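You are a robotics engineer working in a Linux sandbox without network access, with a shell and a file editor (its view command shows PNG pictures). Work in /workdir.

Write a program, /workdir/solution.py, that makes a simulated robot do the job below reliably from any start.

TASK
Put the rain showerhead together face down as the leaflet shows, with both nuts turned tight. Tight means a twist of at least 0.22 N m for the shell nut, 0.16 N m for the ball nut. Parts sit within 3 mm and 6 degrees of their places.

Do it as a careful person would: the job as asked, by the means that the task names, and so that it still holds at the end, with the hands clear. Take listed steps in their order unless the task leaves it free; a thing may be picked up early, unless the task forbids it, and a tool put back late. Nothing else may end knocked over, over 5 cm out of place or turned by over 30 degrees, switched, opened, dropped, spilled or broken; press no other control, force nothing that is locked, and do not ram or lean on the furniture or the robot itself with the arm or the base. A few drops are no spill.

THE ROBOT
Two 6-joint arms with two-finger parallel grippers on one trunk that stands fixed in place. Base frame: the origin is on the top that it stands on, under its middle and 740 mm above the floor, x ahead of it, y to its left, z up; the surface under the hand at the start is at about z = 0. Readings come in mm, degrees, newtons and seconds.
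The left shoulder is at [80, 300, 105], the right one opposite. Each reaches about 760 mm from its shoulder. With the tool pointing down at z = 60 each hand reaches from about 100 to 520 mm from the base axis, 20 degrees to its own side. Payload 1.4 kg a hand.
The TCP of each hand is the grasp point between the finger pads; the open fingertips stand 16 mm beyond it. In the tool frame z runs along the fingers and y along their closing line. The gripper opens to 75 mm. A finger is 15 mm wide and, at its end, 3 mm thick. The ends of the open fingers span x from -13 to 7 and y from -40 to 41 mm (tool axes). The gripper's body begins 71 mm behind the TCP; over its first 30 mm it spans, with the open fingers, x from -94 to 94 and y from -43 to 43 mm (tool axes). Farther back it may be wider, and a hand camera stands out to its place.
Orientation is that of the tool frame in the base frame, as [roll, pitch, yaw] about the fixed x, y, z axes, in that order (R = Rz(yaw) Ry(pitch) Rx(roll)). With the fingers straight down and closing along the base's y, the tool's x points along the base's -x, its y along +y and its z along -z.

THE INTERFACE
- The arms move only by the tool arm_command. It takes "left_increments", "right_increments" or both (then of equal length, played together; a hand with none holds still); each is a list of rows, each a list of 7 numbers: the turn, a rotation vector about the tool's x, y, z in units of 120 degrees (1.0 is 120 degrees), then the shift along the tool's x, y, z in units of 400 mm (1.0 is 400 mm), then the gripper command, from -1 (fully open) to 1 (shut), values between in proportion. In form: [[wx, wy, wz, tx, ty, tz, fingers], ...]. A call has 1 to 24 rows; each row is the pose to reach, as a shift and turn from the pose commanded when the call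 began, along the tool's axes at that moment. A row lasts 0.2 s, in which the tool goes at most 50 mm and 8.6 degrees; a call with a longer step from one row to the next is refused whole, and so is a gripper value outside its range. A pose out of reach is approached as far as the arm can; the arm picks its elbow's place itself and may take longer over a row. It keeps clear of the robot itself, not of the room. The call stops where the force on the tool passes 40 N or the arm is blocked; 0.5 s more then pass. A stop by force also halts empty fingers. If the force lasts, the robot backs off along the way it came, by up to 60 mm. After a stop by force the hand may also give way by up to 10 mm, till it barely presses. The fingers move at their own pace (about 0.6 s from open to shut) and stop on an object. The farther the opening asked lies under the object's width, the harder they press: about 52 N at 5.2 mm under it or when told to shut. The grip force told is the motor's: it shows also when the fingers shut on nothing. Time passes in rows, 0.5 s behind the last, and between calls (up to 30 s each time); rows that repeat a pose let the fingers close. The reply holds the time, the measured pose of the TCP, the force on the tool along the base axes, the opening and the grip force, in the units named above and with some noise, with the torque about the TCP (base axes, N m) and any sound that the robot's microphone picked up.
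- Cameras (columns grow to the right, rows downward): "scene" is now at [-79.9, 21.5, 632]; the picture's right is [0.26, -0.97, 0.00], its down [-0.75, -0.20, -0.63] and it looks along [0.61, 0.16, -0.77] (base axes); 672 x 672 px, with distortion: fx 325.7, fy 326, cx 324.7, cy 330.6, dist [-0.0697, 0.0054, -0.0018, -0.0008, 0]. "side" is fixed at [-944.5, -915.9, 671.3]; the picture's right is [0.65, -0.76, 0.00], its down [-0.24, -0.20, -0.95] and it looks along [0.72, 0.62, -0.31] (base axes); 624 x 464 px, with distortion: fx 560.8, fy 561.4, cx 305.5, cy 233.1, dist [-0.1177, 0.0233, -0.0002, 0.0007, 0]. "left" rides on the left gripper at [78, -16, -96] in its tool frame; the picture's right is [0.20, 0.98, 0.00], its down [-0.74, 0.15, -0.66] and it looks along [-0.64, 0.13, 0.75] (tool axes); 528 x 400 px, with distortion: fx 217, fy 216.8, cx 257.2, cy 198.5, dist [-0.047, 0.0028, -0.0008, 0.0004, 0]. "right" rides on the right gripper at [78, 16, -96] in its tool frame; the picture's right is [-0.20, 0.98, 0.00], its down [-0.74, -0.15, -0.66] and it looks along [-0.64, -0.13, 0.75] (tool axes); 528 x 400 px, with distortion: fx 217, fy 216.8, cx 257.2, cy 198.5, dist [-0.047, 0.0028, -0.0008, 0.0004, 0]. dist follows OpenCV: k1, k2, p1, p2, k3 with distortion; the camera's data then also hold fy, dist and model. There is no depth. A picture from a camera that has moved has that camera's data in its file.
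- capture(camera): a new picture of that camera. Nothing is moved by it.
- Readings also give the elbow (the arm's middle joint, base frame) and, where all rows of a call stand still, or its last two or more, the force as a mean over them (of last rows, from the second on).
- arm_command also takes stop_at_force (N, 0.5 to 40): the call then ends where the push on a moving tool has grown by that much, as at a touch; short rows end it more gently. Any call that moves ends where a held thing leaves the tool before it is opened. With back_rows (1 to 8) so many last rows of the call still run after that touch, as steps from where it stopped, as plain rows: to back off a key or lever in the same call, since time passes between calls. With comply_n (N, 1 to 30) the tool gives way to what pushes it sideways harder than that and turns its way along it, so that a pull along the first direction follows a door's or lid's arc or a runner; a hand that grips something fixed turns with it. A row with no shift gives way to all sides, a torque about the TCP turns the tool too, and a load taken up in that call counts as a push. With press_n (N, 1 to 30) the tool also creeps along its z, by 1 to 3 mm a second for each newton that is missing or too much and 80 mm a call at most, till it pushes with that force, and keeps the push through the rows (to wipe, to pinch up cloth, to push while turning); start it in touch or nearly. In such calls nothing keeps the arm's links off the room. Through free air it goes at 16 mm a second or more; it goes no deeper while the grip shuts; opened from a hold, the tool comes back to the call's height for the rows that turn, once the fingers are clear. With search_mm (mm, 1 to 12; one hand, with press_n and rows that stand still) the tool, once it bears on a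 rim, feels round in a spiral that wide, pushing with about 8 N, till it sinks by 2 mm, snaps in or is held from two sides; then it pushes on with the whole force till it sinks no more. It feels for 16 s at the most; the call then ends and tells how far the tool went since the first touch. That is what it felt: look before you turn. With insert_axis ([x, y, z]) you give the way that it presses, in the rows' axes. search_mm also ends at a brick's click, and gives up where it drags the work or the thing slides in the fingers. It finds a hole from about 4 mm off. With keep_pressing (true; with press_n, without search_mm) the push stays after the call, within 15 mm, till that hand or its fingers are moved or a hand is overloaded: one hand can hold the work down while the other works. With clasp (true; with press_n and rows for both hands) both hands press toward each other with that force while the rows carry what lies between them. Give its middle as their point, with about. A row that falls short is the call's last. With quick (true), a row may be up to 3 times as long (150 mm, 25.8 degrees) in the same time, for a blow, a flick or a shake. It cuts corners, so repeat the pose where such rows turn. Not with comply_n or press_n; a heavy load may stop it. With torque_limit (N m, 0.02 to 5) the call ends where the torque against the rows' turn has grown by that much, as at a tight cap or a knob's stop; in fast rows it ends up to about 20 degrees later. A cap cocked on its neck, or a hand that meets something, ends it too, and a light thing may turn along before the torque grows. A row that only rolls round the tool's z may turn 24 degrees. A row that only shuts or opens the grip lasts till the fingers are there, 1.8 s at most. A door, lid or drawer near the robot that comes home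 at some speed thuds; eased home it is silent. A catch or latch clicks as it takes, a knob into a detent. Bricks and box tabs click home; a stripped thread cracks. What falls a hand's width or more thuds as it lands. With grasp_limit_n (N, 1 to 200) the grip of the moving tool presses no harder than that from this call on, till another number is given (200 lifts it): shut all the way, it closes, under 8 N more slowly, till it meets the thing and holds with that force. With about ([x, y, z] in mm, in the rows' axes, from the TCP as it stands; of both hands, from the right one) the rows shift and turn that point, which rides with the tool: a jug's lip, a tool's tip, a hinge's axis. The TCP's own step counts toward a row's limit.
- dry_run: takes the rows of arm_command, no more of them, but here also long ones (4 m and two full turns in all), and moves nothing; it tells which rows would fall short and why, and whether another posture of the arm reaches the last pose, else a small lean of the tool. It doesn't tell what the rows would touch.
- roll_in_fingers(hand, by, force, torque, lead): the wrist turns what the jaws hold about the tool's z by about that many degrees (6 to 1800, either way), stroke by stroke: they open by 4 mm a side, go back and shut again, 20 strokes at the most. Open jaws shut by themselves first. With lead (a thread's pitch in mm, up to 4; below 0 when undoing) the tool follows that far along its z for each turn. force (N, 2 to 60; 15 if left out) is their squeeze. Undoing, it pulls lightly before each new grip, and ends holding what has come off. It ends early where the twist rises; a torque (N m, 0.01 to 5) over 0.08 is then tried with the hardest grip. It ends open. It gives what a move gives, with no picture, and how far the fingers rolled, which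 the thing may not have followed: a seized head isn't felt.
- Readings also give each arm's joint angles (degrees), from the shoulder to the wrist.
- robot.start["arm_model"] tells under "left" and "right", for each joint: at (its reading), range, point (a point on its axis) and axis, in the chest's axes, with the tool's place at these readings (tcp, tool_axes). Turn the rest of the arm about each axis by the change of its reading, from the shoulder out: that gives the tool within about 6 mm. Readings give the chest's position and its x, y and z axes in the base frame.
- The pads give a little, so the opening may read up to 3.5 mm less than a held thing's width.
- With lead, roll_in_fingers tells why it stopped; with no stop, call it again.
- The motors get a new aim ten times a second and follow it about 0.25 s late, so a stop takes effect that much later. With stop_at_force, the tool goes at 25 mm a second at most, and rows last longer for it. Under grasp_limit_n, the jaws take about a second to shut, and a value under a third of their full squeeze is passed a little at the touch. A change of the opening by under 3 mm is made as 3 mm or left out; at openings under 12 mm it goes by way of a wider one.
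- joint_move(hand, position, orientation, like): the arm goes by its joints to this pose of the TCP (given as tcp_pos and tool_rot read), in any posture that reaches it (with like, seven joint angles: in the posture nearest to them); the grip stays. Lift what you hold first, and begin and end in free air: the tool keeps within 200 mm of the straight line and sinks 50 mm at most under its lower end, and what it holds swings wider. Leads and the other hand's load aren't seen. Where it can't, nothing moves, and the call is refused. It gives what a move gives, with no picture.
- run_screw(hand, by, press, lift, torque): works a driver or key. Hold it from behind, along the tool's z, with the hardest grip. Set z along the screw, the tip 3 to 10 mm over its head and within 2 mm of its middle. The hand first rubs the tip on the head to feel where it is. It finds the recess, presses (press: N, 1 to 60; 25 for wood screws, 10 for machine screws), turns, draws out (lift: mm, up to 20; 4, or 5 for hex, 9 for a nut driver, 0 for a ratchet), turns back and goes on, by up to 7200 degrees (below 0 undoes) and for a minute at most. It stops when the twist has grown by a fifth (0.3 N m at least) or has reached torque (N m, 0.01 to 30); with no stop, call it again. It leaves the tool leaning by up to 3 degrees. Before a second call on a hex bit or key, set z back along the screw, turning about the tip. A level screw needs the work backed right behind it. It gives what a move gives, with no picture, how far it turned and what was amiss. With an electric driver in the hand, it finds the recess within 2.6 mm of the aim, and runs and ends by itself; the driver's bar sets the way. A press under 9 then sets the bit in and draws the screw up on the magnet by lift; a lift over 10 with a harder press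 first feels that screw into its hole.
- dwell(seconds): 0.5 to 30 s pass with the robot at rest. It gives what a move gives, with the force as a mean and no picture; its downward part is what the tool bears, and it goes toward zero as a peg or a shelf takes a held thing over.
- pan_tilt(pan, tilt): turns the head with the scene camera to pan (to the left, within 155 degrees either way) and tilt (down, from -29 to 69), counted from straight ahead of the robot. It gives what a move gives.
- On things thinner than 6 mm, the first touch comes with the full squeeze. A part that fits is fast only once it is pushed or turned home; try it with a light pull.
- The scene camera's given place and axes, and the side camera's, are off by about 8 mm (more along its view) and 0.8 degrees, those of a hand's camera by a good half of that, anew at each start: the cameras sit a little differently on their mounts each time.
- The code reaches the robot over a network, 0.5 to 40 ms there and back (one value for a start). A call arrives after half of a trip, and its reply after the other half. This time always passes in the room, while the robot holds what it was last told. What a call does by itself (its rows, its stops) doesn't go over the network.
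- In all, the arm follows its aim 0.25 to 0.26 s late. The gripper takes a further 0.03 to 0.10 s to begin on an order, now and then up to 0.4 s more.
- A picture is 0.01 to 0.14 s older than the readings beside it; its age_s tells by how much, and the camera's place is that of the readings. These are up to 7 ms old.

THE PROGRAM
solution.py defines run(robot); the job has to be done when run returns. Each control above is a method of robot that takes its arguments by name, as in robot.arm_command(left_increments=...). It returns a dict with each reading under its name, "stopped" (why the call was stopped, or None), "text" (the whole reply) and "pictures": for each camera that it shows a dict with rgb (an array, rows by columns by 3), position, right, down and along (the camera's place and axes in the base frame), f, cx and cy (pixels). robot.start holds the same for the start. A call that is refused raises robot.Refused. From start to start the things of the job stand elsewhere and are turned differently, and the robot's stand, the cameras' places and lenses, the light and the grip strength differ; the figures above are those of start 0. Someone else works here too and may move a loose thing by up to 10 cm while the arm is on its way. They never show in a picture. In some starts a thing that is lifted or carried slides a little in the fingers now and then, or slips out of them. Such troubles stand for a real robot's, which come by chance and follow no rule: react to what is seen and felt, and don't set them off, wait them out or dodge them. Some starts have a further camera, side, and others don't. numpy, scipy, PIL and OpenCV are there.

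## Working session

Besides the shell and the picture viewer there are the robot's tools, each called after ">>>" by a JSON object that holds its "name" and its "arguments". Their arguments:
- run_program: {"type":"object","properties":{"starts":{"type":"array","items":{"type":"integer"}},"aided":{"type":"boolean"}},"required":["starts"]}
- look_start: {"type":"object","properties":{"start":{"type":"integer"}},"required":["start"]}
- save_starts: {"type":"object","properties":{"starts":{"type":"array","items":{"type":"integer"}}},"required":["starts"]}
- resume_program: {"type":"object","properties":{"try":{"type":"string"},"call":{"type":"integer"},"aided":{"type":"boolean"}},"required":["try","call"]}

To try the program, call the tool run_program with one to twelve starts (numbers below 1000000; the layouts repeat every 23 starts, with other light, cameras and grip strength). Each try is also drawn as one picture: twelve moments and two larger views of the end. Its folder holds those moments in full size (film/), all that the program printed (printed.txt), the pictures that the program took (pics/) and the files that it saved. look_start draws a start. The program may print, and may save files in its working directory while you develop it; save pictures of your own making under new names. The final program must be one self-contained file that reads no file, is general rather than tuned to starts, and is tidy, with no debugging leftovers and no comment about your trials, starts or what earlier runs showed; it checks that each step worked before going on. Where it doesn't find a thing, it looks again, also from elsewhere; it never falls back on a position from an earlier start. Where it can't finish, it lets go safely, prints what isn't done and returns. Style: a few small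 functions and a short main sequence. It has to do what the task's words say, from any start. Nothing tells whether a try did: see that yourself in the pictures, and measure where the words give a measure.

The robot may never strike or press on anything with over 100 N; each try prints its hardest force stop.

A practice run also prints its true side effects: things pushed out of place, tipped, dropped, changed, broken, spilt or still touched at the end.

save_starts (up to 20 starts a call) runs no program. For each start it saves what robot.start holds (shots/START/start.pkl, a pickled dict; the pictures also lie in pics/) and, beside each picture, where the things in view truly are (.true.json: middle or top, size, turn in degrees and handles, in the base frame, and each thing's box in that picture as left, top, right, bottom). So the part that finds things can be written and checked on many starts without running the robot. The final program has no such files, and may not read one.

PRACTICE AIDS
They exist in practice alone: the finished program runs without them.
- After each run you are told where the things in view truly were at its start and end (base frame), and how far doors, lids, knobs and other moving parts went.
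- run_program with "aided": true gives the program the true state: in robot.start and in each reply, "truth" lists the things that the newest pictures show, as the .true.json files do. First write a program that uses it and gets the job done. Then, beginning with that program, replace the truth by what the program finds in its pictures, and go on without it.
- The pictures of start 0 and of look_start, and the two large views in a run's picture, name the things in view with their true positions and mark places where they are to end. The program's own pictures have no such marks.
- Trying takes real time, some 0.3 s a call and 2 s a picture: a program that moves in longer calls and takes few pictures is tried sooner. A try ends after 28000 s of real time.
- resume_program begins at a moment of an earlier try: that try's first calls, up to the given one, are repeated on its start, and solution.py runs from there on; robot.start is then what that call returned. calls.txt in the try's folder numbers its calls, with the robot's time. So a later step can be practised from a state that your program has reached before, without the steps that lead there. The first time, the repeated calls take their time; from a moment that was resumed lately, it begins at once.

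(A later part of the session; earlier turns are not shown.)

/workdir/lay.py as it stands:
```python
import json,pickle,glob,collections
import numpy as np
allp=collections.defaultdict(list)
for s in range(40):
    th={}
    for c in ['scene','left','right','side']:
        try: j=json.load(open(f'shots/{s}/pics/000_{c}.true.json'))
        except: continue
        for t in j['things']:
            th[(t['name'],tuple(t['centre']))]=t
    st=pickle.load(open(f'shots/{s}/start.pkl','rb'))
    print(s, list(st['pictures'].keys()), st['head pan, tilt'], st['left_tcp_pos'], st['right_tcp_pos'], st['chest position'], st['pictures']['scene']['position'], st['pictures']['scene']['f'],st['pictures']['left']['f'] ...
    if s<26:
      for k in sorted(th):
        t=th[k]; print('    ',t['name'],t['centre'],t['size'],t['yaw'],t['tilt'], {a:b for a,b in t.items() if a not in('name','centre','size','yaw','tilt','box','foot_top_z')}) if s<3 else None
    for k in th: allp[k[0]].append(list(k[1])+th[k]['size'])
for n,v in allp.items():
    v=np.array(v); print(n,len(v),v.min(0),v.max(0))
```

View /workdir/m1.png

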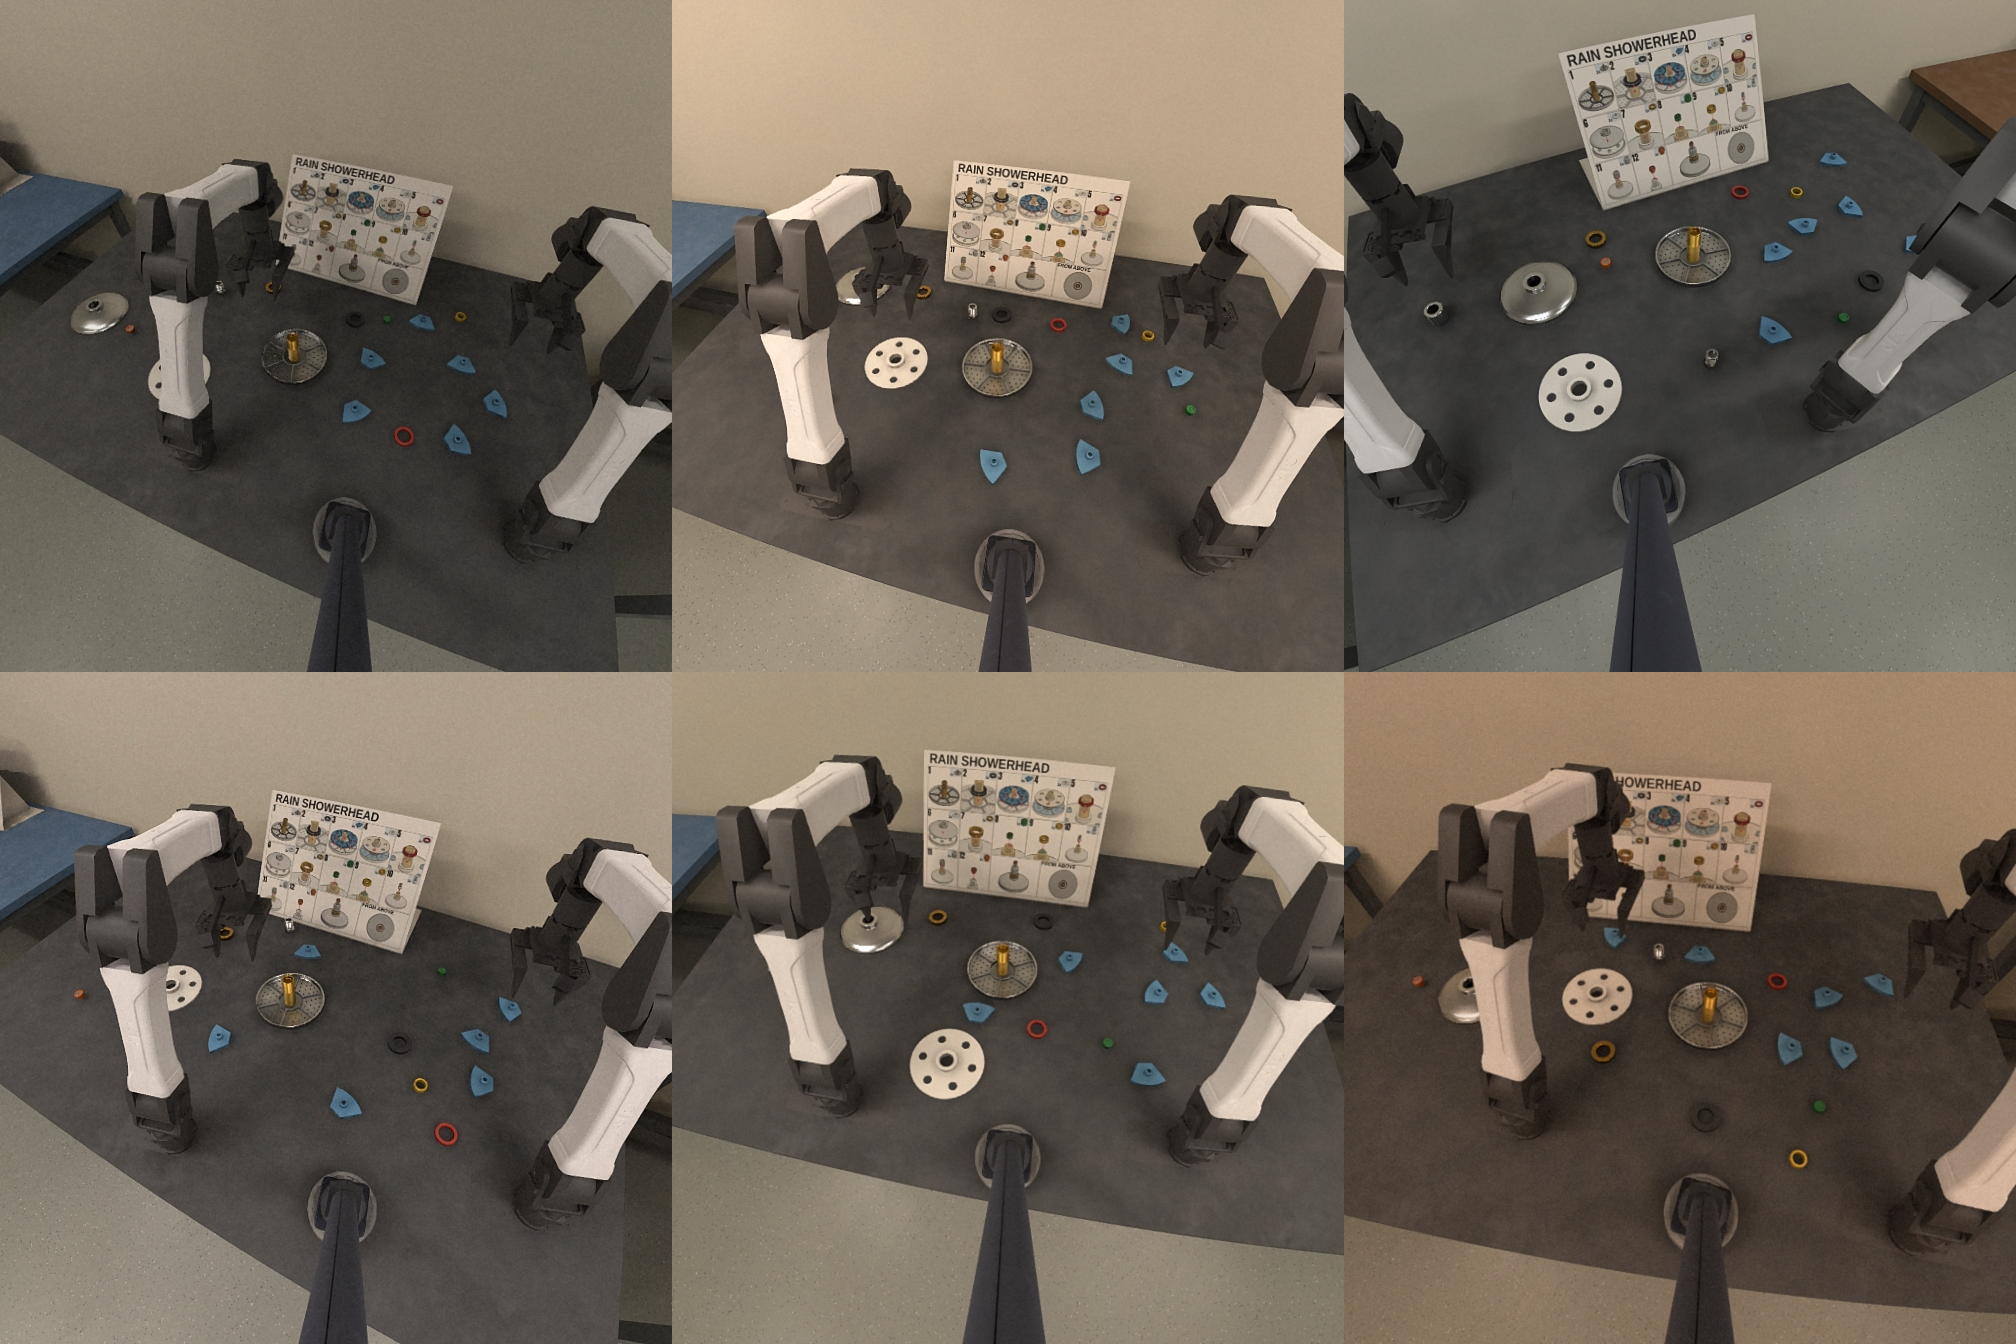

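View /workdir/m2.png

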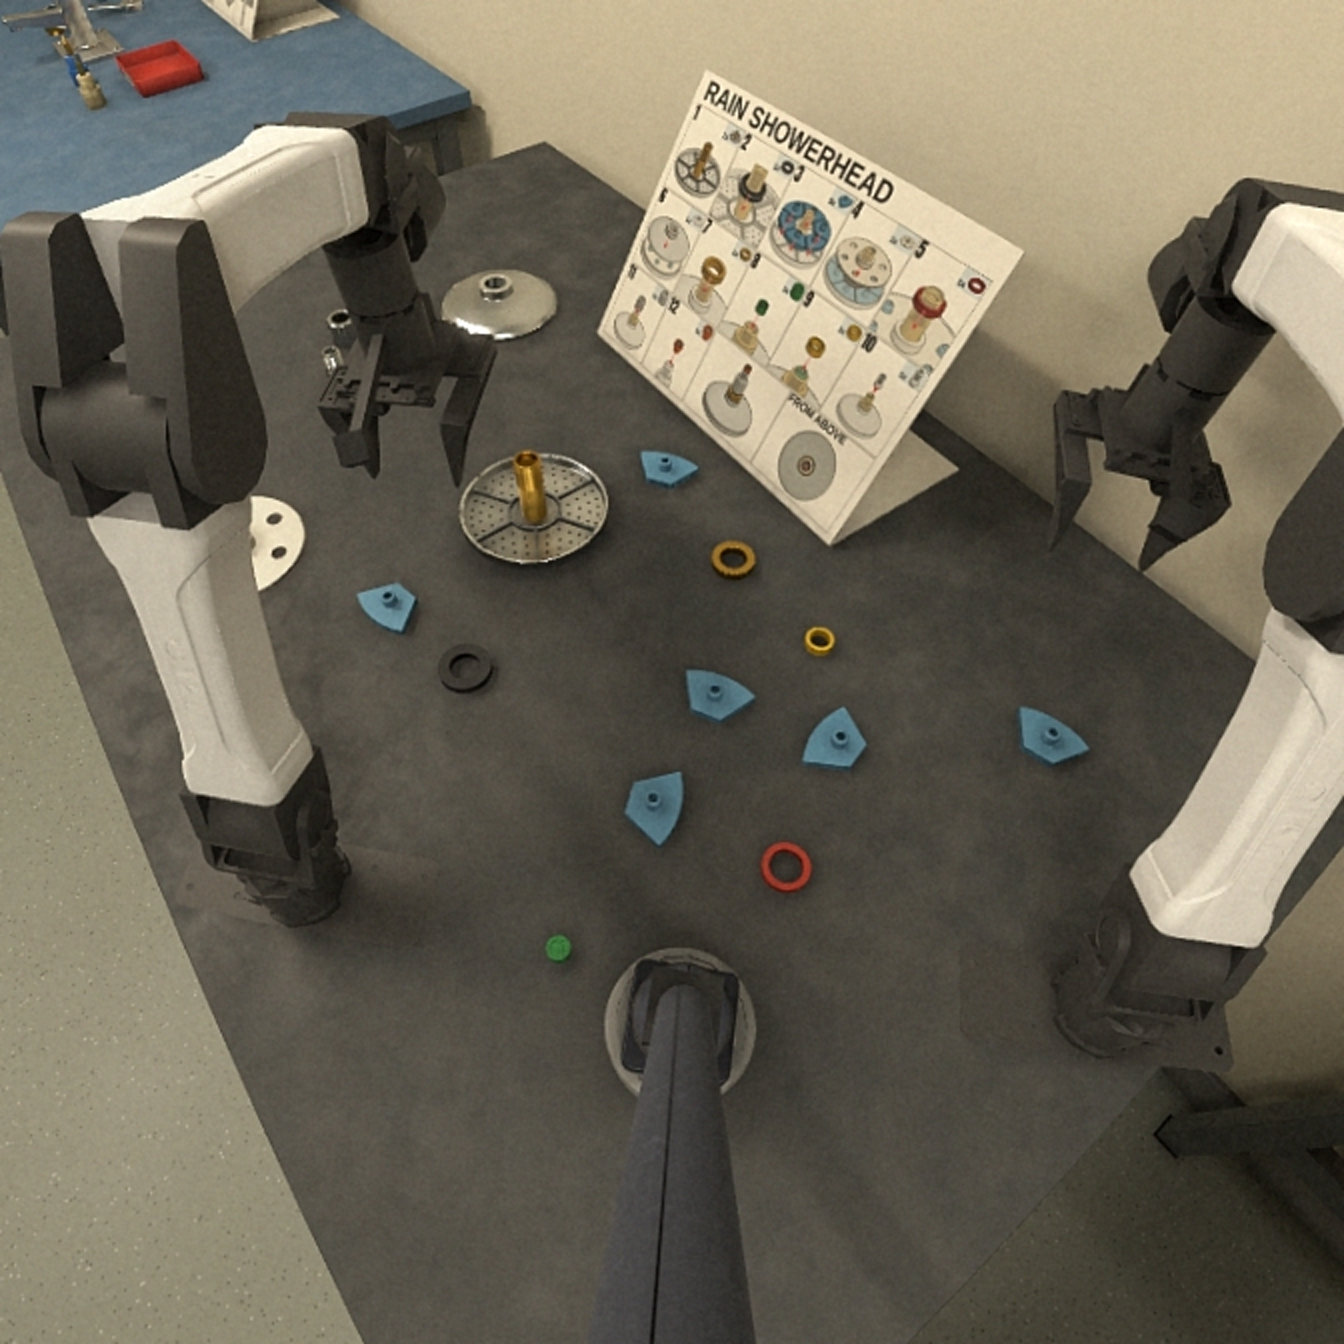

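```bash
cd /workdir; cat > solution.py <<'E'
import numpy as np, os, sys, time, pickle
from scipy.spatial.transform import Rotation as Rot
def RR(rpy): return Rot.from_euler('xyz',rpy,degrees=True).as_matrix()
def run(robot):
    print(os.getcwd(), os.listdir('.'), sys.version, os.path.exists('/workdir/lay.py'), os.cpu_count())
    print([a for a in dir(robot) if not a.startswith('_')])
    s=robot.start
    print(s.keys()); print(s.get('truth'))
    # look at leaflet with right hand camera
    camp=np.array([78,16,-96.]); 
    ca=np.array([[-0.20,0.98,0],[-0.74,-0.15,-0.66],[-0.64,-0.13,0.75]]).T
    for pos,rot in [([420,-60,200],[180,-20,180]),([480,20,200],[180,-25,190]),([520,60,200],[180,-25,200]),([520,100,150],[180,-25,200])]:
        try:
            r=robot.joint_move(hand='right',position=pos,orientation=rot)
            print(r['text'])
        except robot.Refused as e:
            print('refused',e)
        r=robot.capture(camera='right')
        print(r.keys(), r['text'])
    r=robot.arm_command(right_increments=[[0,0,0,0,0,-0.05,-1]]*2)
    print(r.keys(), r['text'], r['pictures'].keys())
    print(r.get('truth'))
    r=robot.dry_run(right_increments=[[0,0,0,-1,0,-0.05,-1]]*2)
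    print(r)
E
```

```text
(no output)
```

>>> {"name": "run_program", "arguments": {"starts": [0], "aided": true}}

```text
start 0: the program ran to its end; ended at 1 s after 10 calls; force stops 0; side effects: none; picture: runs/003_start0/film.png
truly, at the start (base frame, mm): face plate middle [323.0, 190.0, 38.0], turned -17.0 degrees; nozzle pad middle [359.0, 17.0, 10.0], turned -28.0 degrees; nozzle pad middle [315.0, -261.0, 10.0], turned -72.0 degrees; nozzle pad middle [401.0, -191.0, 10.0], turned 173.0 degrees; nozzle pad middle [211.0, -181.0, 10.0], turned -58.0 degrees; nozzle pad middle [508.0, -92.0, 10.0], turned 169.0 degrees; nozzle pad middle [224.0, 28.0, 10.0], turned -143.0 degrees; jet ring middle [471.0, 76.0, 4.0], turned -144.0 degrees; spreader disc middle [208.0, 426.0, 7.0], turned -156.0 degrees; stem seal middle [196.0, -78.0, 4.0], turned 14.0 degrees; back shell middle [317.0, 733.0, 17.0], turned 1.0 degrees; flow limiter middle [490.0, -3.0, 6.0], turned -94.0 degrees; ball seat middle [551.0, -188.0, 5.0], turned 93.0 degrees; ball joint middle [471.0, 449.0, 20.0], turned 122.0 degrees; inlet strainer middle [286.0, 608.0, 8.0], turned -172.0 degrees; shell nut middle [524.0, 317.0, 5.0], turned -86.0 degrees
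truly, at the end (base frame, mm): face plate middle [323.0, 190.0, 38.0], turned -17.0 degrees; nozzle pad middle [359.0, 17.0, 10.0], turned -28.0 degrees; nozzle pad middle [315.0, -261.0, 10.0], turned -72.0 degrees; nozzle pad middle [401.0, -191.0, 10.0], turned 173.0 degrees; nozzle pad middle [211.0, -181.0, 10.0], turned -58.0 degrees; nozzle pad middle [508.0, -92.0, 10.0], turned 169.0 degrees; nozzle pad middle [224.0, 28.0, 10.0], turned -143.0 degrees; jet ring middle [471.0, 76.0, 4.0], turned -144.0 degrees; spreader disc middle [208.0, 426.0, 7.0], turned -156.0 degrees; stem seal middle [196.0, -78.0, 4.0], turned 14.0 degrees; back shell middle [317.0, 733.0, 17.0], turned 1.0 degrees; flow limiter middle [490.0, -3.0, 6.0], turned -94.0 degrees; ball seat middle [551.0, -188.0, 5.0], turned 93.0 degrees; ball joint middle [471.0, 449.0, 20.0], turned 122.0 degrees; inlet strainer middle [286.0, 608.0, 8.0], turned -172.0 degrees; shell nut middle [524.0, 317.0, 5.0], turned -86.0 degrees
its end (1 is at the shoulder); short by 387.0 mm and 0.0 degrees; no clear posture reaches the last pose from here)', 'right hand would fall short': 'row 1, 2 (row 1: joint 4 at its end (1 is at the shoulder); short by 387.0 mm and 0.0 degrees; no clear posture reaches the last pose from here)', 'truth': [{'name': 'face plate', 'centre': [323.0, 190.0, 38.0], 'size': [150.0, 150.0, 76.0], 'yaw': -17.0, 'tilt': 0, 'foot_top_z': [0.0, 76.0]}, {'name': 'nozzle pad', 'centre': [359.0, 17.0, 10.0], 'size': [43.0, 67.0, 20.0], 'yaw': -28.0, 'tilt': 0, 'foot_top_z': [0.0, 20.0]}, {'name': 'nozzle pad', 'centre': [315.0, -261.0, 10.0], 'size': [43.0, 67.0, 20.0], 'yaw': -72.0, 'tilt': 0, 'foot_top_z': [0.0, 20.0]}, {'name': 'nozzle pad', 'centre': [401.0, -191.0, 10.0], 'size':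 [43.0, 67.0, 20.0], 'yaw': 173.0, 'tilt': 0, 'foot_top_z': [0.0, 20.0]}, {'name': 'nozzle pad', 'centre': [211.0, -181.0, 10.0], 'size': [43.0, 67.0, 20.0], 'yaw': -58.0, 'tilt': 0, 'foot_top_z': [0.0, 20.0]}, {'name': 'nozzle pad', 'centre': [508.0, -92.0, 10.0], 'size': [43.0, 67.0, 20.0], 'yaw': 169.0, 'tilt': 0, 'foot_top_z': [0.0, 20.0]}, {'name': 'nozzle pad', 'centre': [224.0, 28.0, 10.0], 'size': [43.0, 67.0, 20.0], 'yaw': -143.0, 'tilt': 0, 'foot_top_z': [0.0, 20.0]}, {'name': 'jet ring', 'centre': [471.0, 76.0, 4.0], 'size': [48.0, 48.0, 9.0], 'yaw': -144.0, 'tilt': 0, 'foot_top_z': [0.0, 9.0]}, {'name': 'spreader disc', 'centre': [208.0, 426.0, 7.0], 'size': [138.0, 138.0, 14.0], 'yaw': -156.0, 'tilt': 0, 'foot_top_z': [0.0, 14.0]}, {'name': 'stem seal', 'centre': [196.0, -78.0, 4.0], 'size': [38.0, 38.0, 8.0], 'yaw': 14.0, 'tilt': 0, 'foot_top_z': [0.0, 8.0]}, {'name': 'back shell', 'centre': [317.0, 733.0, 17.0], 'size': [150.0, 150.0, 35.0], 'yaw': 1.0, 'tilt': 0, 'foot_top_z': [0.0, 35.0]}, {'name': 'flow limiter', 'centre': [490.0, -3.0, 6.0], 'size': [18.0, 18.0, 12.0], 'yaw': -94.0, 'tilt': 0, 'foot_top_z': [0.0, 12.0]}, {'name': 'ball seat', 'centre': [551.0, -188.0, 5.0], 'size': [26.0, 26.0, 10.0], 'yaw': 93.0, 'tilt': 0, 'foot_top_z': [0.0, 10.0]}, {'name': 'ball joint', 'centre': [471.0, 449.0, 20.0], 'size': [25.0, 25.0, 39.0], 'yaw': 122.0, 'tilt': 0, 'foot_top_z': [0.0, 39.0]}, {'name': 'inlet strainer', 'centre': [286.0, 608.0, 8.0], 'size': [19.0, 19.0, 16.0], 'yaw': -172.0, 'tilt': 0, 'foot_top_z': [0.0, 16.0]}, {'name': 'shell nut', 'centre': [524.0, 317.0, 5.0], 'size': [42.0, 42.0, 11.0], 'yaw': -86.0, 'tilt': 0, 'foot_top_z': [0.0, 11.0]}], 'pictures': {}}
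```

```bash
cd /workdir; ls -R runs | head -50; cut -c1-900 runs/003_start0/printed.txt; cat runs/003_start0/calls.txt
```

```text
runs:
003_start0

runs/003_start0:
calls.txt
film
film.png
pics
printed.txt
solution.py

runs/003_start0/film:
00_0s.png
01_0s.png
02_0s.png
03_0s.png
04_0s.png
05_0s.png
06_1s.png
07_1s.png
08_1s.png
09_1s.png
10_1s.png
11_1s.png

runs/003_start0/pics:
000_left.json
000_left.png
000_right.json
000_right.png
000_scene.json
000_scene.png
000_side.json
000_side.png
002_right.json
002_right.png
004_right.json
004_right.png
006_right.json
006_right.png
008_right.json
008_right.png
/workdir/runs/003_start0 ['.link', 'solution.py', 'printed.txt', 'pics'] 3.13.15 (main, Aug  5 2026, 12:25:43) [GCC 15.3.0] True 2
['Refused', 'start']
dict_keys(['stopped', 'text', 'clock', 'left_tcp_pos', 'left_tool_rot', 'left_wrist_force', 'left_moment', 'left_finger_gap', 'left_gripper_force', 'left_joint angles', 'left_elbow', 'right_tcp_pos', 'right_tool_rot', 'right_wrist_force', 'right_moment', 'right_finger_gap', 'right_gripper_force', 'right_joint angles', 'right_elbow', 'chest position', 'chest axes', 'head pan, tilt', 'truth', 'pictures', 'arm_model'])
[{'name': 'face plate', 'centre': [323.0, 190.0, 38.0], 'size': [150.0, 150.0, 76.0], 'yaw': -17.0, 'tilt': 0, 'foot_top_z': [0.0, 76.0]}, {'name': 'nozzle pad', 'centre': [359.0, 17.0, 10.0], 'size': [43.0, 67.0, 20.0], 'yaw': -28.0, 'tilt': 0, 'foot_top_z': [0.0, 20.0]}, {'name': 'nozzle pad', 'centre': [315.0, -261.0, 10.0], 'size': [43.0, 67.0, 20.0], 'yaw': -72.0, 'tilt': 0, 'foot_top_z': [0.0, 20.0]}, {'name': 'nozzle pad', 'centre': [401.0, -191.0, 10.0], 'size': [43.0, 67.0, 20.0], 'yaw': 173.0, 'tilt': 0, 'foot_top_z': [0.0, 20.0]}, {'name': 'nozzle pad', 'centre': [211.0, -181.0, 10.0], 'size': [43.0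, 67.0, 20.0], 'yaw': -58.0, 'tilt': 0, 'foot_top_z': [0.0, 20.0]}, {'name': 'nozzle pad', 'centre': [508.0, -92.0, 10.0], 'size': [43.0, 67.0, 20.0], 'yaw': 169.0, 'tilt': 0, 'foot_top_z': [0.0, 20.0]}, {'name': 'nozzle pad', 'centre': [224.0, 28.0, 10.0], 'size': [43.0, 67.0, 20.0
refused it found no way there; nothing moved
dict_keys(['stopped', 'text', 'taken', 'truth', 'pictures']) taken
refused it found no way there; nothing moved
dict_keys(['stopped', 'text', 'taken', 'truth', 'pictures']) taken
refused it found no way there; nothing moved
dict_keys(['stopped', 'text', 'taken', 'truth', 'pictures']) taken
refused it found no way there; nothing moved
dict_keys(['stopped', 'text', 'taken', 'truth', 'pictures']) taken
dict_keys(['stopped', 'text', 'clock', 'left_tcp_pos', 'left_tool_rot', 'left_wrist_force', 'left_moment', 'left_finger_gap', 'left_gripper_force', 'left_joint angles', 'left_elbow', 'right_tcp_pos', 'right_tool_rot', 'right_wrist_force', 'right_moment', 'right_finger_gap', 'right_gripper_force', 'right_joint angles', 'right_elbow', "right joints allow a turn about the tool's z of", 'chest position', 'chest axes', 'head pan, tilt', 'truth', 'pictures']) clock: 1.0
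left_tcp_pos: [397.4, 293.8, 111.7]
left_tool_rot: [-179.4, -0.3, -179.8]
left_wrist_force: [-0.1, 0.5, 0.4]
left_moment: [0.0, 0.02, 0.02]
left_finger_gap: 75.2
left_gripper_force: 0.1
left_joint angles: [0.6, 24.8, 0.0, 77.4, 78.1, 89.3, 0.8]
left_elbow: [191.0, 299.1, 345.2]
right_tcp_pos: [397.6, -294.3, 143.3]
right_tool_rot: [179.4, -0.2, 179.7]
right_wrist_force: [-6.9, -0.7, -4.0]
right_moment: [-0.03, -0.08, -0.04]
right_finger_gap: 75.2
right_gripper_force: 0.2
right_joint angles: [0.5, 25.4, 0.0, 69.2, 85.5, 89.4, 0.9]
right_elbow: [192.9, -299.1, 343.9]
right joints allow a turn about the tool's z of: [120.0, -120.0]
chest position: [0.0, -0.1, 104.9]
chest axes: [[1.0, 0.0, 0.0], [0.0, 1.0, 0.0], [0.0, 0.0, 1.0]]
head pan, tilt: [15.1, 50.7] dict_keys([])
[{'name': 'face plate', 'centre': [323.0, 190.0, 38.0], 'size': [150.0, 150.0, 76.0], 'yaw': -17.0, 'tilt': 0, 'foot_top_z': [0.0, 76.0]}, {'name': 'nozzle pad', 'centre': [359.0, 17.0, 10.0], 'size': [43.0, 67.0, 20.0], 'yaw': -28.0, 'tilt': 0, 'foot_top_z': [0.0, 20.0]}, {'name': 'nozzle pad', 'centre': [315.0, -261.0, 10.0], 'size': [43.0, 67.0, 20.0], 'yaw': -72.0, 'tilt': 0, 'foot_top_z': [0.0, 20.0]}, {'name': 'nozzle pad', 'centre': [401.0, -191.0, 10.0], 'size': [43.0, 67.0, 20.0], 'yaw': 173.0, 'tilt': 0, 'foot_top_z': [0.0, 20.0]}, {'name': 'nozzle pad', 'centre': [211.0, -181.0, 10.0], 'size': [43.0, 67.0, 20.0], 'yaw': -58.0, 'tilt': 0, 'foot_top_z': [0.0, 20.0]}, {'name': 'nozzle pad', 'centre': [508.0, -92.0, 10.0], 'size': [43.0, 67.0, 20.0], 'yaw': 169.0, 'tilt': 0, 'foot_top_z': [0.0, 20.0]}, {'name': 'nozzle pad', 'centre': [224.0, 28.0, 10.0], 'size': [43.0, 67.0, 20.0
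{'stopped': None, 'text': 'right hand would fall short: row 1, 2 (row 1: joint 4 at its end (1 is at the shoulder); short by 387.0 mm and 0.0 degrees; no clear posture reaches the last pose from here)', 'right hand would fall short': 'row 1, 2 (row 1: joint 4 at its end (1 is at the shoulder); short by 387.0 mm and 0.0 degrees; no clear posture reaches the last pose from here)', 'truth': [{'name': 'face plate', 'centre': [323.0, 190.0, 38.0], 'size': [150.0, 150.0, 76.0], 'yaw': -17.0, 'tilt': 0, 'foot_top_z': [0.0, 76.0]}, {'name': 'nozzle pad', 'centre': [359.0, 17.0, 10.0], 'size': [43.0, 67.0, 20.0], 'yaw': -28.0, 'tilt': 0, 'foot_top_z': [0.0, 20.0]}, {'name': 'nozzle pad', 'centre': [315.0, -261.0, 10.0], 'size': [43.0, 67.0, 20.0], 'yaw': -72.0, 'tilt': 0, 'foot_top_z': [0.0, 20.0]}, {'name': 'nozzle pad', 'centre': [401.0, -191.0, 10.0], 'size': [43.0, 67.0, 20.0], 'yaw': 173.0, 
1 0.1 s capture
2 0.1 s capture
3 0.1 s capture
4 0.1 s capture
5 1.0 s arm_command
6 1.0 s dry_run
```

```bash
mkdir -p /workdir/dev; cd /workdir; cat > dev/kin.py <<'E'
import numpy as np
from scipy.spatial.transform import Rotation as Rot
def RR(rpy): return Rot.from_euler('xyz',rpy,degrees=True).as_matrix()
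def rpy(R): return Rot.from_matrix(R).as_euler('xyz',degrees=True)
def rv(v): return Rot.from_rotvec(v).as_matrix()
IDX=[0,1,3,4,5,6]
class Kin:
    def __init__(s,start,hand):
        m=start['arm_model'][hand]
        c=np.array(start['chest position'])
        s.at=np.array(m['at'])[IDX]; s.rng=np.array(m['range'])[IDX]
        s.pt=np.array(m['point'])[IDX]+c
        ax=np.array(m['axis'])[IDX]; s.ax=ax/np.linalg.norm(ax,axis=1)[:,None]
        s.tcp=np.array(m['tcp'])+c
        s.R=Rot.from_matrix(np.array(m['tool_axes']).T).as_matrix()
    def fk(s,q,jac=False):
        R=np.eye(3); t=np.zeros(3); A=[];P=[]
        for i in range(6):
            A.append(R@s.ax[i]); P.append(R@s.pt[i]+t)
            Ri=rv(s.ax[i]*np.radians(q[i]-s.at[i]))
            t=t+R@(s.pt[i]-Ri@s.pt[i]); R=R@Ri
        p=R@s.tcp+t; Rt=R@s.R
        if jac:
            A=np.array(A);P=np.array(P)
            return p,Rt,np.vstack([np.cross(A,p-P).T,A.T]),P
        return p,Rt
    def ik(s,p,R,q0=None,lim=False):
        q=np.array(s.at if q0 is None else q0,float)
        for it in range(60):
            pp,RR_,J,_=s.fk(q,True)
            e=np.r_[p-pp,200*Rot.from_matrix(R@RR_.T).as_rotvec()]
            if np.linalg.norm(e)<1e-3: break
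            J=J.copy(); J[3:]*=200
            dq=np.degrees(np.linalg.solve(J.T@J+1*np.eye(6),J.T@e))
            q+=dq*min(1,20/np.abs(dq).max())
            if lim: q=np.clip(q,s.rng[:,0],s.rng[:,1])
        return q,np.linalg.norm(e)
E
cat > dev/ws.py <<'E'
import sys; sys.path.insert(0,'/workdir/dev')
from kin import *
import pickle
st=pickle.load(open('/workdir/shots/0/start.pkl','rb'))
k=Kin(st,'left')
print(k.fk(k.at)); 
q=np.array([0,0,0,0,90,0.]); p,R,J,P=k.fk(q,True); print(p,R.round(3),P.round(1))
print('max z for tool down, vs radius from (60,300)')
for r in range(100,700,30):
    zs=[]
    for z in range(0,300,5):
        q,e=k.ik(np.array([60+r,300,z]),RR([180,0,180]))
        if e<0.1 and np.all(q>=k.rng[:,0]) and np.all(q<=k.rng[:,1]): zs.append(z)
    q,e=k.ik(np.array([60+r,300,20]),RR([180,0,180]))
    print(r,(min(zs),max(zs)) if zs else None,q.round(0),round(e,1))
import json
for s in range(23):
    th={}
    for c in ['scene','left','right','side']:
        for t in json.load(open(f'/workdir/shots/{s}/pics/000_{c}.true.json'))['things']: th[(t['name'],tuple(t['centre']))]=t
    out=[]
    for (n,c) in sorted(th):
        dl=np.hypot(c[0]-60,c[1]-300); dr=np.hypot(c[0]-60,c[1]+300)
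        if n=='face plate': f=(c[:2],round(dl),round(dr))
        else: out.append(f"{n.split()[-1][:4]}{'L' if dl<dr else 'R'}{min(dl,dr):.0f}")
    print(s,f,' '.join(out))
E
python3 dev/ws.py
```

```text
(array([397.5, 294. , 111.4]), array([[-0.99997583, -0.00452926, -0.00527506],
       [-0.00447069,  0.99992882, -0.01106209],
       [ 0.00532479, -0.01103824, -0.9999249 ]]))
[ 63.94531546 299.9125657  854.19208839] [[ 1. -0.  0.]
 [ 0.  1.  0.]
 [-0. -0.  1.]] [[ 60.  299.9  64. ]
 [ 80.  299.9 104.9]
 [ 80.  299.9 368.9]
 [ 20.  299.9 613.8]
 [-19.6 299.9 687.9]
 [ 19.9 299.9 723.2]]
max z for tool down, vs radius from (60,300)
100 (0, 145) [ -0. -26. 149.  57.  90.  -0.] 0.0
130 (0, 160) [ -0. -17. 144.  54.  90.  -0.] 0.0
160 (0, 170) [ -0. -10. 138.  52.  90.  -0.] 0.0
190 (0, 175) [ -0.  -3. 132.  51.  90.  -0.] 0.0
220 (0, 175) [ -0.   3. 126.  51.  90.  -0.] 0.0
250 (0, 175) [ -0.  10. 119.  52.  90.  -0.] 0.0
280 (0, 170) [ -0.  16. 111.  53.  90.  -0.] 0.0
310 (0, 165) [ -0.  22. 103.  55.  90.  -0.] 0.0
340 (0, 150) [-0. 28. 94. 58. 90. -0.] 0.0
370 (0, 135) [-0. 34. 84. 62. 90. -0.] 0.0
400 (0, 110) [-0. 42. 72. 67. 90. -0.] 0.0
430 (0, 75) [-0. 50. 57. 73. 90. -0.] 0.0
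460 (0, 30) [-0. 62. 34. 84. 90. -0.] 0.0
490 None [ -0.  80.   0. 100.  90.  -0.] 21.5
520 None [ -0.  82.  -2. 100.  90.  -0.] 49.7
550 None [ -0.  83.  -3. 100.  90.  -0.] 78.2
580 None [-0. 84. -3. 99. 90. -0.] 107.1
610 None [-0. 84. -3. 98. 90.  0.] 136.0
640 None [-0. 85. -3. 98. 90.  0.] 165.1
670 None [ 0. 85. -3. 97. 90.  0.] 194.3
0 ((323.0, 190.0), 285, 556) shelL504 joinL437 seatR504 limiR523 straL382 ringL468 padR192 padL318 padR258 padL412 padR358 padR494 nutL464 discL194 sealR260
1 ((368.0, 69.0), 385, 481) shelL548 joinL476 seatR445 limiR256 straL207 ringL514 padL271 padR224 padR294 padR339 padR370 padR486 nutL514 discL294 sealR510
2 ((421.0, -174.0), 596, 382) shelL385 joinR200 seatR513 limiR187 straR483 ringR297 padR161 padR446 padR336 padR408 padR487 padR649 nutL536 discL253 sealR521
3 ((383.0, 180.0), 345, 579) shelL599 joinL554 seatR259 limiR499 straL429 ringR352 padL296 padL199 padR215 padR310 padR394 padL497 nutL512 discL348 sealR169
4 ((378.0, 56.0), 401, 477) shelL403 joinL329 seatR503 limiR218 straL366 ringR550 padR134 padL293 padR303 padR326 padR422 padR421 nutL456 discL194 sealR329
5 ((339.0, 66.0), 364, 460) shelL306 joinL407 seatR181 limiR211 straL404 ringL288 padR323 padR290 padR416 padL466 padL429 padR458 nutL165 discL266 sealR471
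6 ((488.0, 188.0), 442, 649) shelL560 joinL268 seatR258 limiR314 straL307 ringL283 padR160 padL294 padL399 padR342 padR423 padL554 nutL159 discL264 sealR182
7 ((306.0, 202.0), 265, 559) shelL659 joinL419 seatR111 limiR270 straL480 ringL415 padR216 padL296 padR269 padR347 padR313 padR483 nutL430 discL341 sealL529
8 ((370.0, 185.0), 331, 576) shelL416 joinL294 seatL268 limiL458 straL249 ringL442 padL182 padL185 padR336 padL400 padR386 padR393 nutL463 discL189 sealR504
9 ((316.0, 131.0), 307, 501) shelL598 joinL504 seatL439 limiR169 straL405 ringR240 padL229 padR368 padR311 padR301 padL483 padR482 nutL391 discL320 sealR319
10 ((270.0, 83.0), 302, 437) shelL601 joinL493 seatL561 limiR516 straL388 ringR219 padR270 padR368 padR381 padR441 padR437 padR543 nutL437 discL183 sealL513
11 ((327.0, -167.0), 538, 298) shelL424 joinR456 seatR470 limiR502 straL131 ringR316 padR185 padR369 padR319 padR408 padR458 padR555 nutL410 discR202 sealR429
12 ((191.0, 31.0), 299, 356) shelL560 joinL467 seatR123 limiR534 straL497 ringL441 padR241 padL219 padL393 padR372 padR484 padR454 nutL432 discL304 sealL519
13 ((418.0, 245.0), 362, 652) shelL652 joinL353 seatL162 limiR320 straL488 ringR489 padR212 padL271 padR321 padR411 padR482 padL521 nutL173 discL246 sealL157
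14 ((436.0, 119.0), 417, 563) shelL766 joinL585 seatR240 limiR456 straL648 ringR319 padR204 padR357 padR302 padL275 padL310 padR320 nutL502 discL406 sealL222
15 ((327.0, 81.0), 345, 465) shelL532 joinL550 seatR491 limiL489 straL342 ringL498 padL207 padR132 padR321 padR294 padL376 padR406 nutL534 discL208 sealR520
16 ((441.0, 211.0), 391, 637) shelL639 joinL555 seatR163 limiR360 straL443 ringL357 padR269 padL253 padR246 padR350 padR418 padL540 nutL218 discL241 sealR459
17 ((396.0, 81.0), 401, 508) shelL298 joinL252 seatR259 limiR366 straL171 ringL472 padR206 padL330 padL316 padR404 padR386 padR519 nutL542 discL169 sealR552
18 ((297.0, 252.0), 242, 601) shelL560 joinL270 seatL141 limiL479 straL321 ringL354 padL337 padL409 padR405 padR471 padL441 padR508 nutL420 discL195 sealL383
19 ((536.0, 242.0), 480, 721) shelL703 joinL574 seatR347 limiR383 straL327 ringL458 padL146 padR238 padL343 padR343 padL354 padL382 nutL630 discL238 sealL444
20 ((396.0, 236.0), 342, 633) shelL506 joinL511 seatR589 limiL500 straL536 ringL248 padR114 padL184 padR381 padR334 padL440 padL512 nutL524 discL373 sealR287
21 ((464.0, 213.0), 413, 653) shelL749 joinL613 seatR362 limiL206 straL627 ringL220 padL278 padR272 padL364 padR219 padL266 padL528 nutL473 discL372 sealR245
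22 ((389.0, -8.0), 451, 440) shelL397 joinL469 seatR452 limiR434 straL545 ringR275 padR128 padL309 padL275 padR191 padR258 padR439 nutL511 discL311 sealR326
```

```bash
cd /workdir; cat > dev/base.py <<'E'
import sys; sys.path.insert(0,'/workdir/dev')
from kin import *
import cv2, pickle, json, time
def K(p): return np.array([[p['f'],0,p['cx']],[0,p['fy'],p['cy']],[0,0,1.]])
def camR(p): return np.array([p['right'],p['down'],p['along']],float).T
def rays(p,uv):
    n=cv2.undistortPoints(np.array(uv,float).reshape(-1,1,2),K(p),np.array(p['dist'],float)).reshape(-1,2)
    return np.c_[n,np.ones(len(n))]@camR(p).T
def back(p,uv,z=0):
    d=rays(p,uv); o=np.array(p['position']); return o+d*((z-o[2])/d[:,2])[:,None]
def proj(p,X):
    c=(np.array(X,float).reshape(-1,3)-p['position'])@camR(p)
    return cv2.projectPoints(c,np.zeros(3),np.zeros(3),K(p),np.array(p['dist'],float))[0].reshape(-1,2)
def start(s): return pickle.load(open(f'/workdir/shots/{s}/start.pkl','rb'))
def truth(s):
    th={}
    for c in ['scene','left','right','side']:
        for t in json.load(open(f'/workdir/shots/{s}/pics/000_{c}.true.json'))['things']: th[(t['name'],tuple(t['centre']))]=t
    return [th[k] for k in sorted(th)]
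def tool(yaw=0,lean=0,spin=0):
    "lean: fingers tilt outward along azimuth yaw; spin about the tool's own z"
    return rv([0,0,np.radians(yaw)])@RR([180,lean,180])@rv([0,0,np.radians(spin)])
class Arm:
    def __init__(s,robot,hand):
        s.r=robot; s.h=hand; s.k=Kin(robot.start,hand); s.last=robot.start; s.g=-1
        s.cp,s.cR=s.p,s.R
    @property
    def p(s): return np.array(s.last[s.h+'_tcp_pos'])
    @property
    def R(s): return RR(s.last[s.h+'_tool_rot'])
    @property
    def q(s): return np.array(s.last[s.h+'_joint angles'])[IDX]
    @property
    def F(s): return np.array(s.last[s.h+'_wrist_force'])
    @property
    def gap(s): return s.last[s.h+'_finger_gap']
    def jm(s,p,R):
        s.last=s.r.joint_move(hand=s.h,position=list(map(float,p)),orientation=list(map(float,rpy(R))))
        s.cp,s.cR=np.array(p,float),R
    def go(s,p,R=None,g=None,step=40,hold=0,**kw):
        if R is None: R=s.cR
        if g is not None: s.g=g
        d=s.cR.T@(np.array(p)-s.cp); w=Rot.from_matrix(s.cR.T@R).as_rotvec(degrees=True)
        n=int(max(1,np.ceil(np.linalg.norm(d)/step),np.ceil(np.linalg.norm(w)/8)))
        rows=[list(np.r_[w/120*i/n,d/400*i/n,s.g]) for i in range(1,n+1)]
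        rows+=[rows[-1]]*hold
        s.last=s.r.arm_command(**{s.h+'_increments':rows},**kw)
        s.cp,s.cR=np.array(p,float),R
        return s.last
    def pic(s): return s.r.capture(camera=s.h)['pictures'][s.h]
E
python3 -c "
import sys; sys.path.insert(0,'dev')
from base import *
p=start(0)['pictures']['scene']
print(back(p,[[418,304],[273,277]]))
p=start(2)['pictures']['scene']
B=back(p,[[1768-1344,161],[1604-1344,209]]);print(B)
d=rays(p,[[1754-1344,14],[1560-1344,53]]); 
u=(B[0]-B[1]); print(np.linalg.norm(u)); u/=np.linalg.norm(u)
for b,dd in zip(B,d):
    t=(b-p['position'])@u/(dd@u); print(p['position']+t*dd)
"
```

```text
[[574.23785117 -63.70201359   0.        ]
 [574.12350441 353.09774852   0.        ]]
[[ 691.10941648 -458.48203883    0.        ]
 [ 613.71387203  -36.90154367    0.        ]]
428.62592572126505
[ 843.78869729 -430.45252561  267.20466556]
[763.79299077  -9.34937928 264.18108144]
```

```bash
cd /workdir; cat > solution.py <<'E'
import sys; sys.path.insert(0,'/workdir/dev')
from base import *
def run(robot):
    a=Arm(robot,'left')
    # leaflet: bottom edge x=574, y -64..353, leaning back 30 deg, 310 long
    n=np.array([-np.cos(np.radians(30)),0,np.sin(np.radians(30))]); up=np.array([.5,0,.866])
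    first=True
    for h in [250,170,90]:
        for y in ([300,220,140,60,0] if h!=170 else [0,60,140,220,300]):
            T=np.array([574,y,0])+up*h
            R=tool(0,42,0)
            cam=T+n*165+up*25
            p=cam-R@np.array([78,-16,-96])
            q,e=a.k.ik(p,R,a.q)
            print(h,y,p.round(),q.round(),round(e,1), 'clear',(p-T)@n)
            try:
                if first: a.jm(p,R); first=False
                else: a.go(p,R)
            except robot.Refused as ex: print(ex); continue
            print(a.p,a.last['left_tool_rot'],a.F)
            a.pic()
E
```

```text
(no output)
```

>>> {"name": "run_program", "arguments": {"starts": [0]}}

```text
start 0: the program ran to its end; ended at 5 s after 20 calls; force stops 0; side effects: none; picture: runs/004_start0/film.png
truly, at the start (base frame, mm): face plate middle [323.0, 190.0, 38.0], turned -17.0 degrees; nozzle pad middle [359.0, 17.0, 10.0], turned -28.0 degrees; nozzle pad middle [315.0, -261.0, 10.0], turned -72.0 degrees; nozzle pad middle [401.0, -191.0, 10.0], turned 173.0 degrees; nozzle pad middle [211.0, -181.0, 10.0], turned -58.0 degrees; nozzle pad middle [508.0, -92.0, 10.0], turned 169.0 degrees; nozzle pad middle [224.0, 28.0, 10.0], turned -143.0 degrees; jet ring middle [471.0, 76.0, 4.0], turned -144.0 degrees; spreader disc middle [208.0, 426.0, 7.0], turned -156.0 degrees; stem seal middle [196.0, -78.0, 4.0], turned 14.0 degrees; back shell middle [317.0, 733.0, 17.0], turned 1.0 degrees; flow limiter middle [490.0, -3.0, 6.0], turned -94.0 degrees; ball seat middle [551.0, -188.0, 5.0], turned 93.0 degrees; ball joint middle [471.0, 449.0, 20.0], turned 122.0 degrees; inlet strainer middle [286.0, 608.0, 8.0], turned -172.0 degrees; shell nut middle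 [524.0, 317.0, 5.0], turned -86.0 degrees
truly, at the end (base frame, mm): face plate middle [323.0, 190.0, 38.0], turned -17.0 degrees; nozzle pad middle [359.0, 17.0, 10.0], turned -28.0 degrees; nozzle pad middle [315.0, -261.0, 10.0], turned -72.0 degrees; nozzle pad middle [401.0, -191.0, 10.0], turned 173.0 degrees; nozzle pad middle [211.0, -181.0, 10.0], turned -58.0 degrees; nozzle pad middle [508.0, -92.0, 10.0], turned 169.0 degrees; nozzle pad middle [224.0, 28.0, 10.0], turned -143.0 degrees; jet ring middle [471.0, 76.0, 4.0], turned -144.0 degrees; spreader disc middle [208.0, 426.0, 7.0], turned -156.0 degrees; stem seal middle [196.0, -78.0, 4.0], turned 14.0 degrees; back shell middle [317.0, 733.0, 17.0], turned 1.0 degrees; flow limiter middle [490.0, -3.0, 6.0], turned -94.0 degrees; ball seat middle [551.0, -188.0, 5.0], turned 93.0 degrees; ball joint middle [471.0, 449.0, 20.0], turned 122.0 degrees; inlet strainer middle [286.0, 608.0, 8.0], turned -172.0 degrees; shell nut middle [524.0, 317.0, 5.0], turned -86.0 degrees
250 300 [691. 316. 302.] [-2. 58. -3. 83. 89. -1.] 115.2 clear 49.59493132711383
it found no way there; nothing moved
250 220 [691. 236. 302.] [ 7. 58. -3. 83. 94.  5.] 118.3 clear 49.59493132711383
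it found no way there; nothing moved
250 140 [691. 156. 302.] [15. 59. -3. 83. 99. 11.] 131.5 clear 49.59493132711383
it found no way there; nothing moved
250 60 [691.  76. 302.] [ 22.  60.  -3.  83. 104.  17.] 154.7 clear 49.59493132711383
it found no way there; nothing moved
250 0 [691.  16. 302.] [ 27.  62.  -3.  84. 107.  21.] 178.2 clear 49.59493132711383
it found no way there; nothing moved
170 0 [651.  16. 232.] [ 29.  65.  -3.  79. 109.  22.] 104.5 clear 49.59493132711381
it found no way there; nothing moved
170 60 [651.  76. 232.] [ 24.  64.  -3.  79. 106.  18.] 80.2 clear 49.59493132711381
it found no way there; nothing moved
170 140 [651. 156. 232.] [ 16.  62.  -3.  80. 100.  12.] 56.3 clear 49.59493132711381
it found no way there; nothing moved
170 220 [651. 236. 232.] [ 7. 61. -3. 80. 95.  5.] 42.6 clear 49.59493132711381
it found no way there; nothing moved
170 300 [651. 316. 232.] [-2. 61. -3. 80. 89. -1.] 39.3 clear 49.59493132711381
it found no way there; nothing moved
90 300 [611. 316. 163.] [-2. 36. 55. 46. 89. -1.] 0.0 clear 49.59493132711383
[593.6 314.4 160.4] [-179.8, 38.7, -179.1] [-9.  -0.2 -3.3]
90 220 [611. 236. 163.] [ 8. 38. 53. 48. 95.  6.] 0.0 clear 49.59493132711383
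[607.1 233.2 164.8] [-179.8, 41.8, 177.9] [-10.5  -0.9  -4.8]
90 140 [611. 156. 163.] [ 17.  45.  40.  54. 101.  13.] 0.0 clear 49.59493132711383
[612.2 150.7 172.8] [-178.9, 43.8, 178.4] [-12.    2.1  -4.9]
90 60 [611.  76. 163.] [ 25.  65.   2.  74. 107.  19.] 14.1 clear 49.59493132711383
[610.1 101.9 171.9] [-178.7, 43.4, 179.3] [-6.   2.9 -2.6]
90 0 [611.  16. 163.] [ 31.  58.  20.  64. 110.  24.] 42.9 clear 49.59493132711383
[607.8 103.2 171.2] [-179.2, 42.9, 179.6] [-5.7  3.5 -1.1]
```

```bash
cd /workdir; ls runs/004_start0/pics; python3 -c "
import cv2,glob,numpy as np
fs=sorted(glob.glob('runs/004_start0/pics/0*_left.png'))[1:]
ims=[cv2.resize(cv2.imread(f)[::-1,::-1],None,fx=1.8,fy=1.8,interpolation=cv2.INTER_CUBIC) for f in fs[:4]]
cv2.imwrite('m1.png',np.vstack([np.hstack(ims[:2]),np.hstack(ims[2:])]))"
```

```text
000_left.json
000_left.png
000_right.json
000_right.png
000_scene.json
000_scene.png
000_side.json
000_side.png
012_left.json
012_left.png
014_left.json
014_left.png
016_left.json
016_left.png
018_left.json
018_left.png
020_left.json
020_left.png
```

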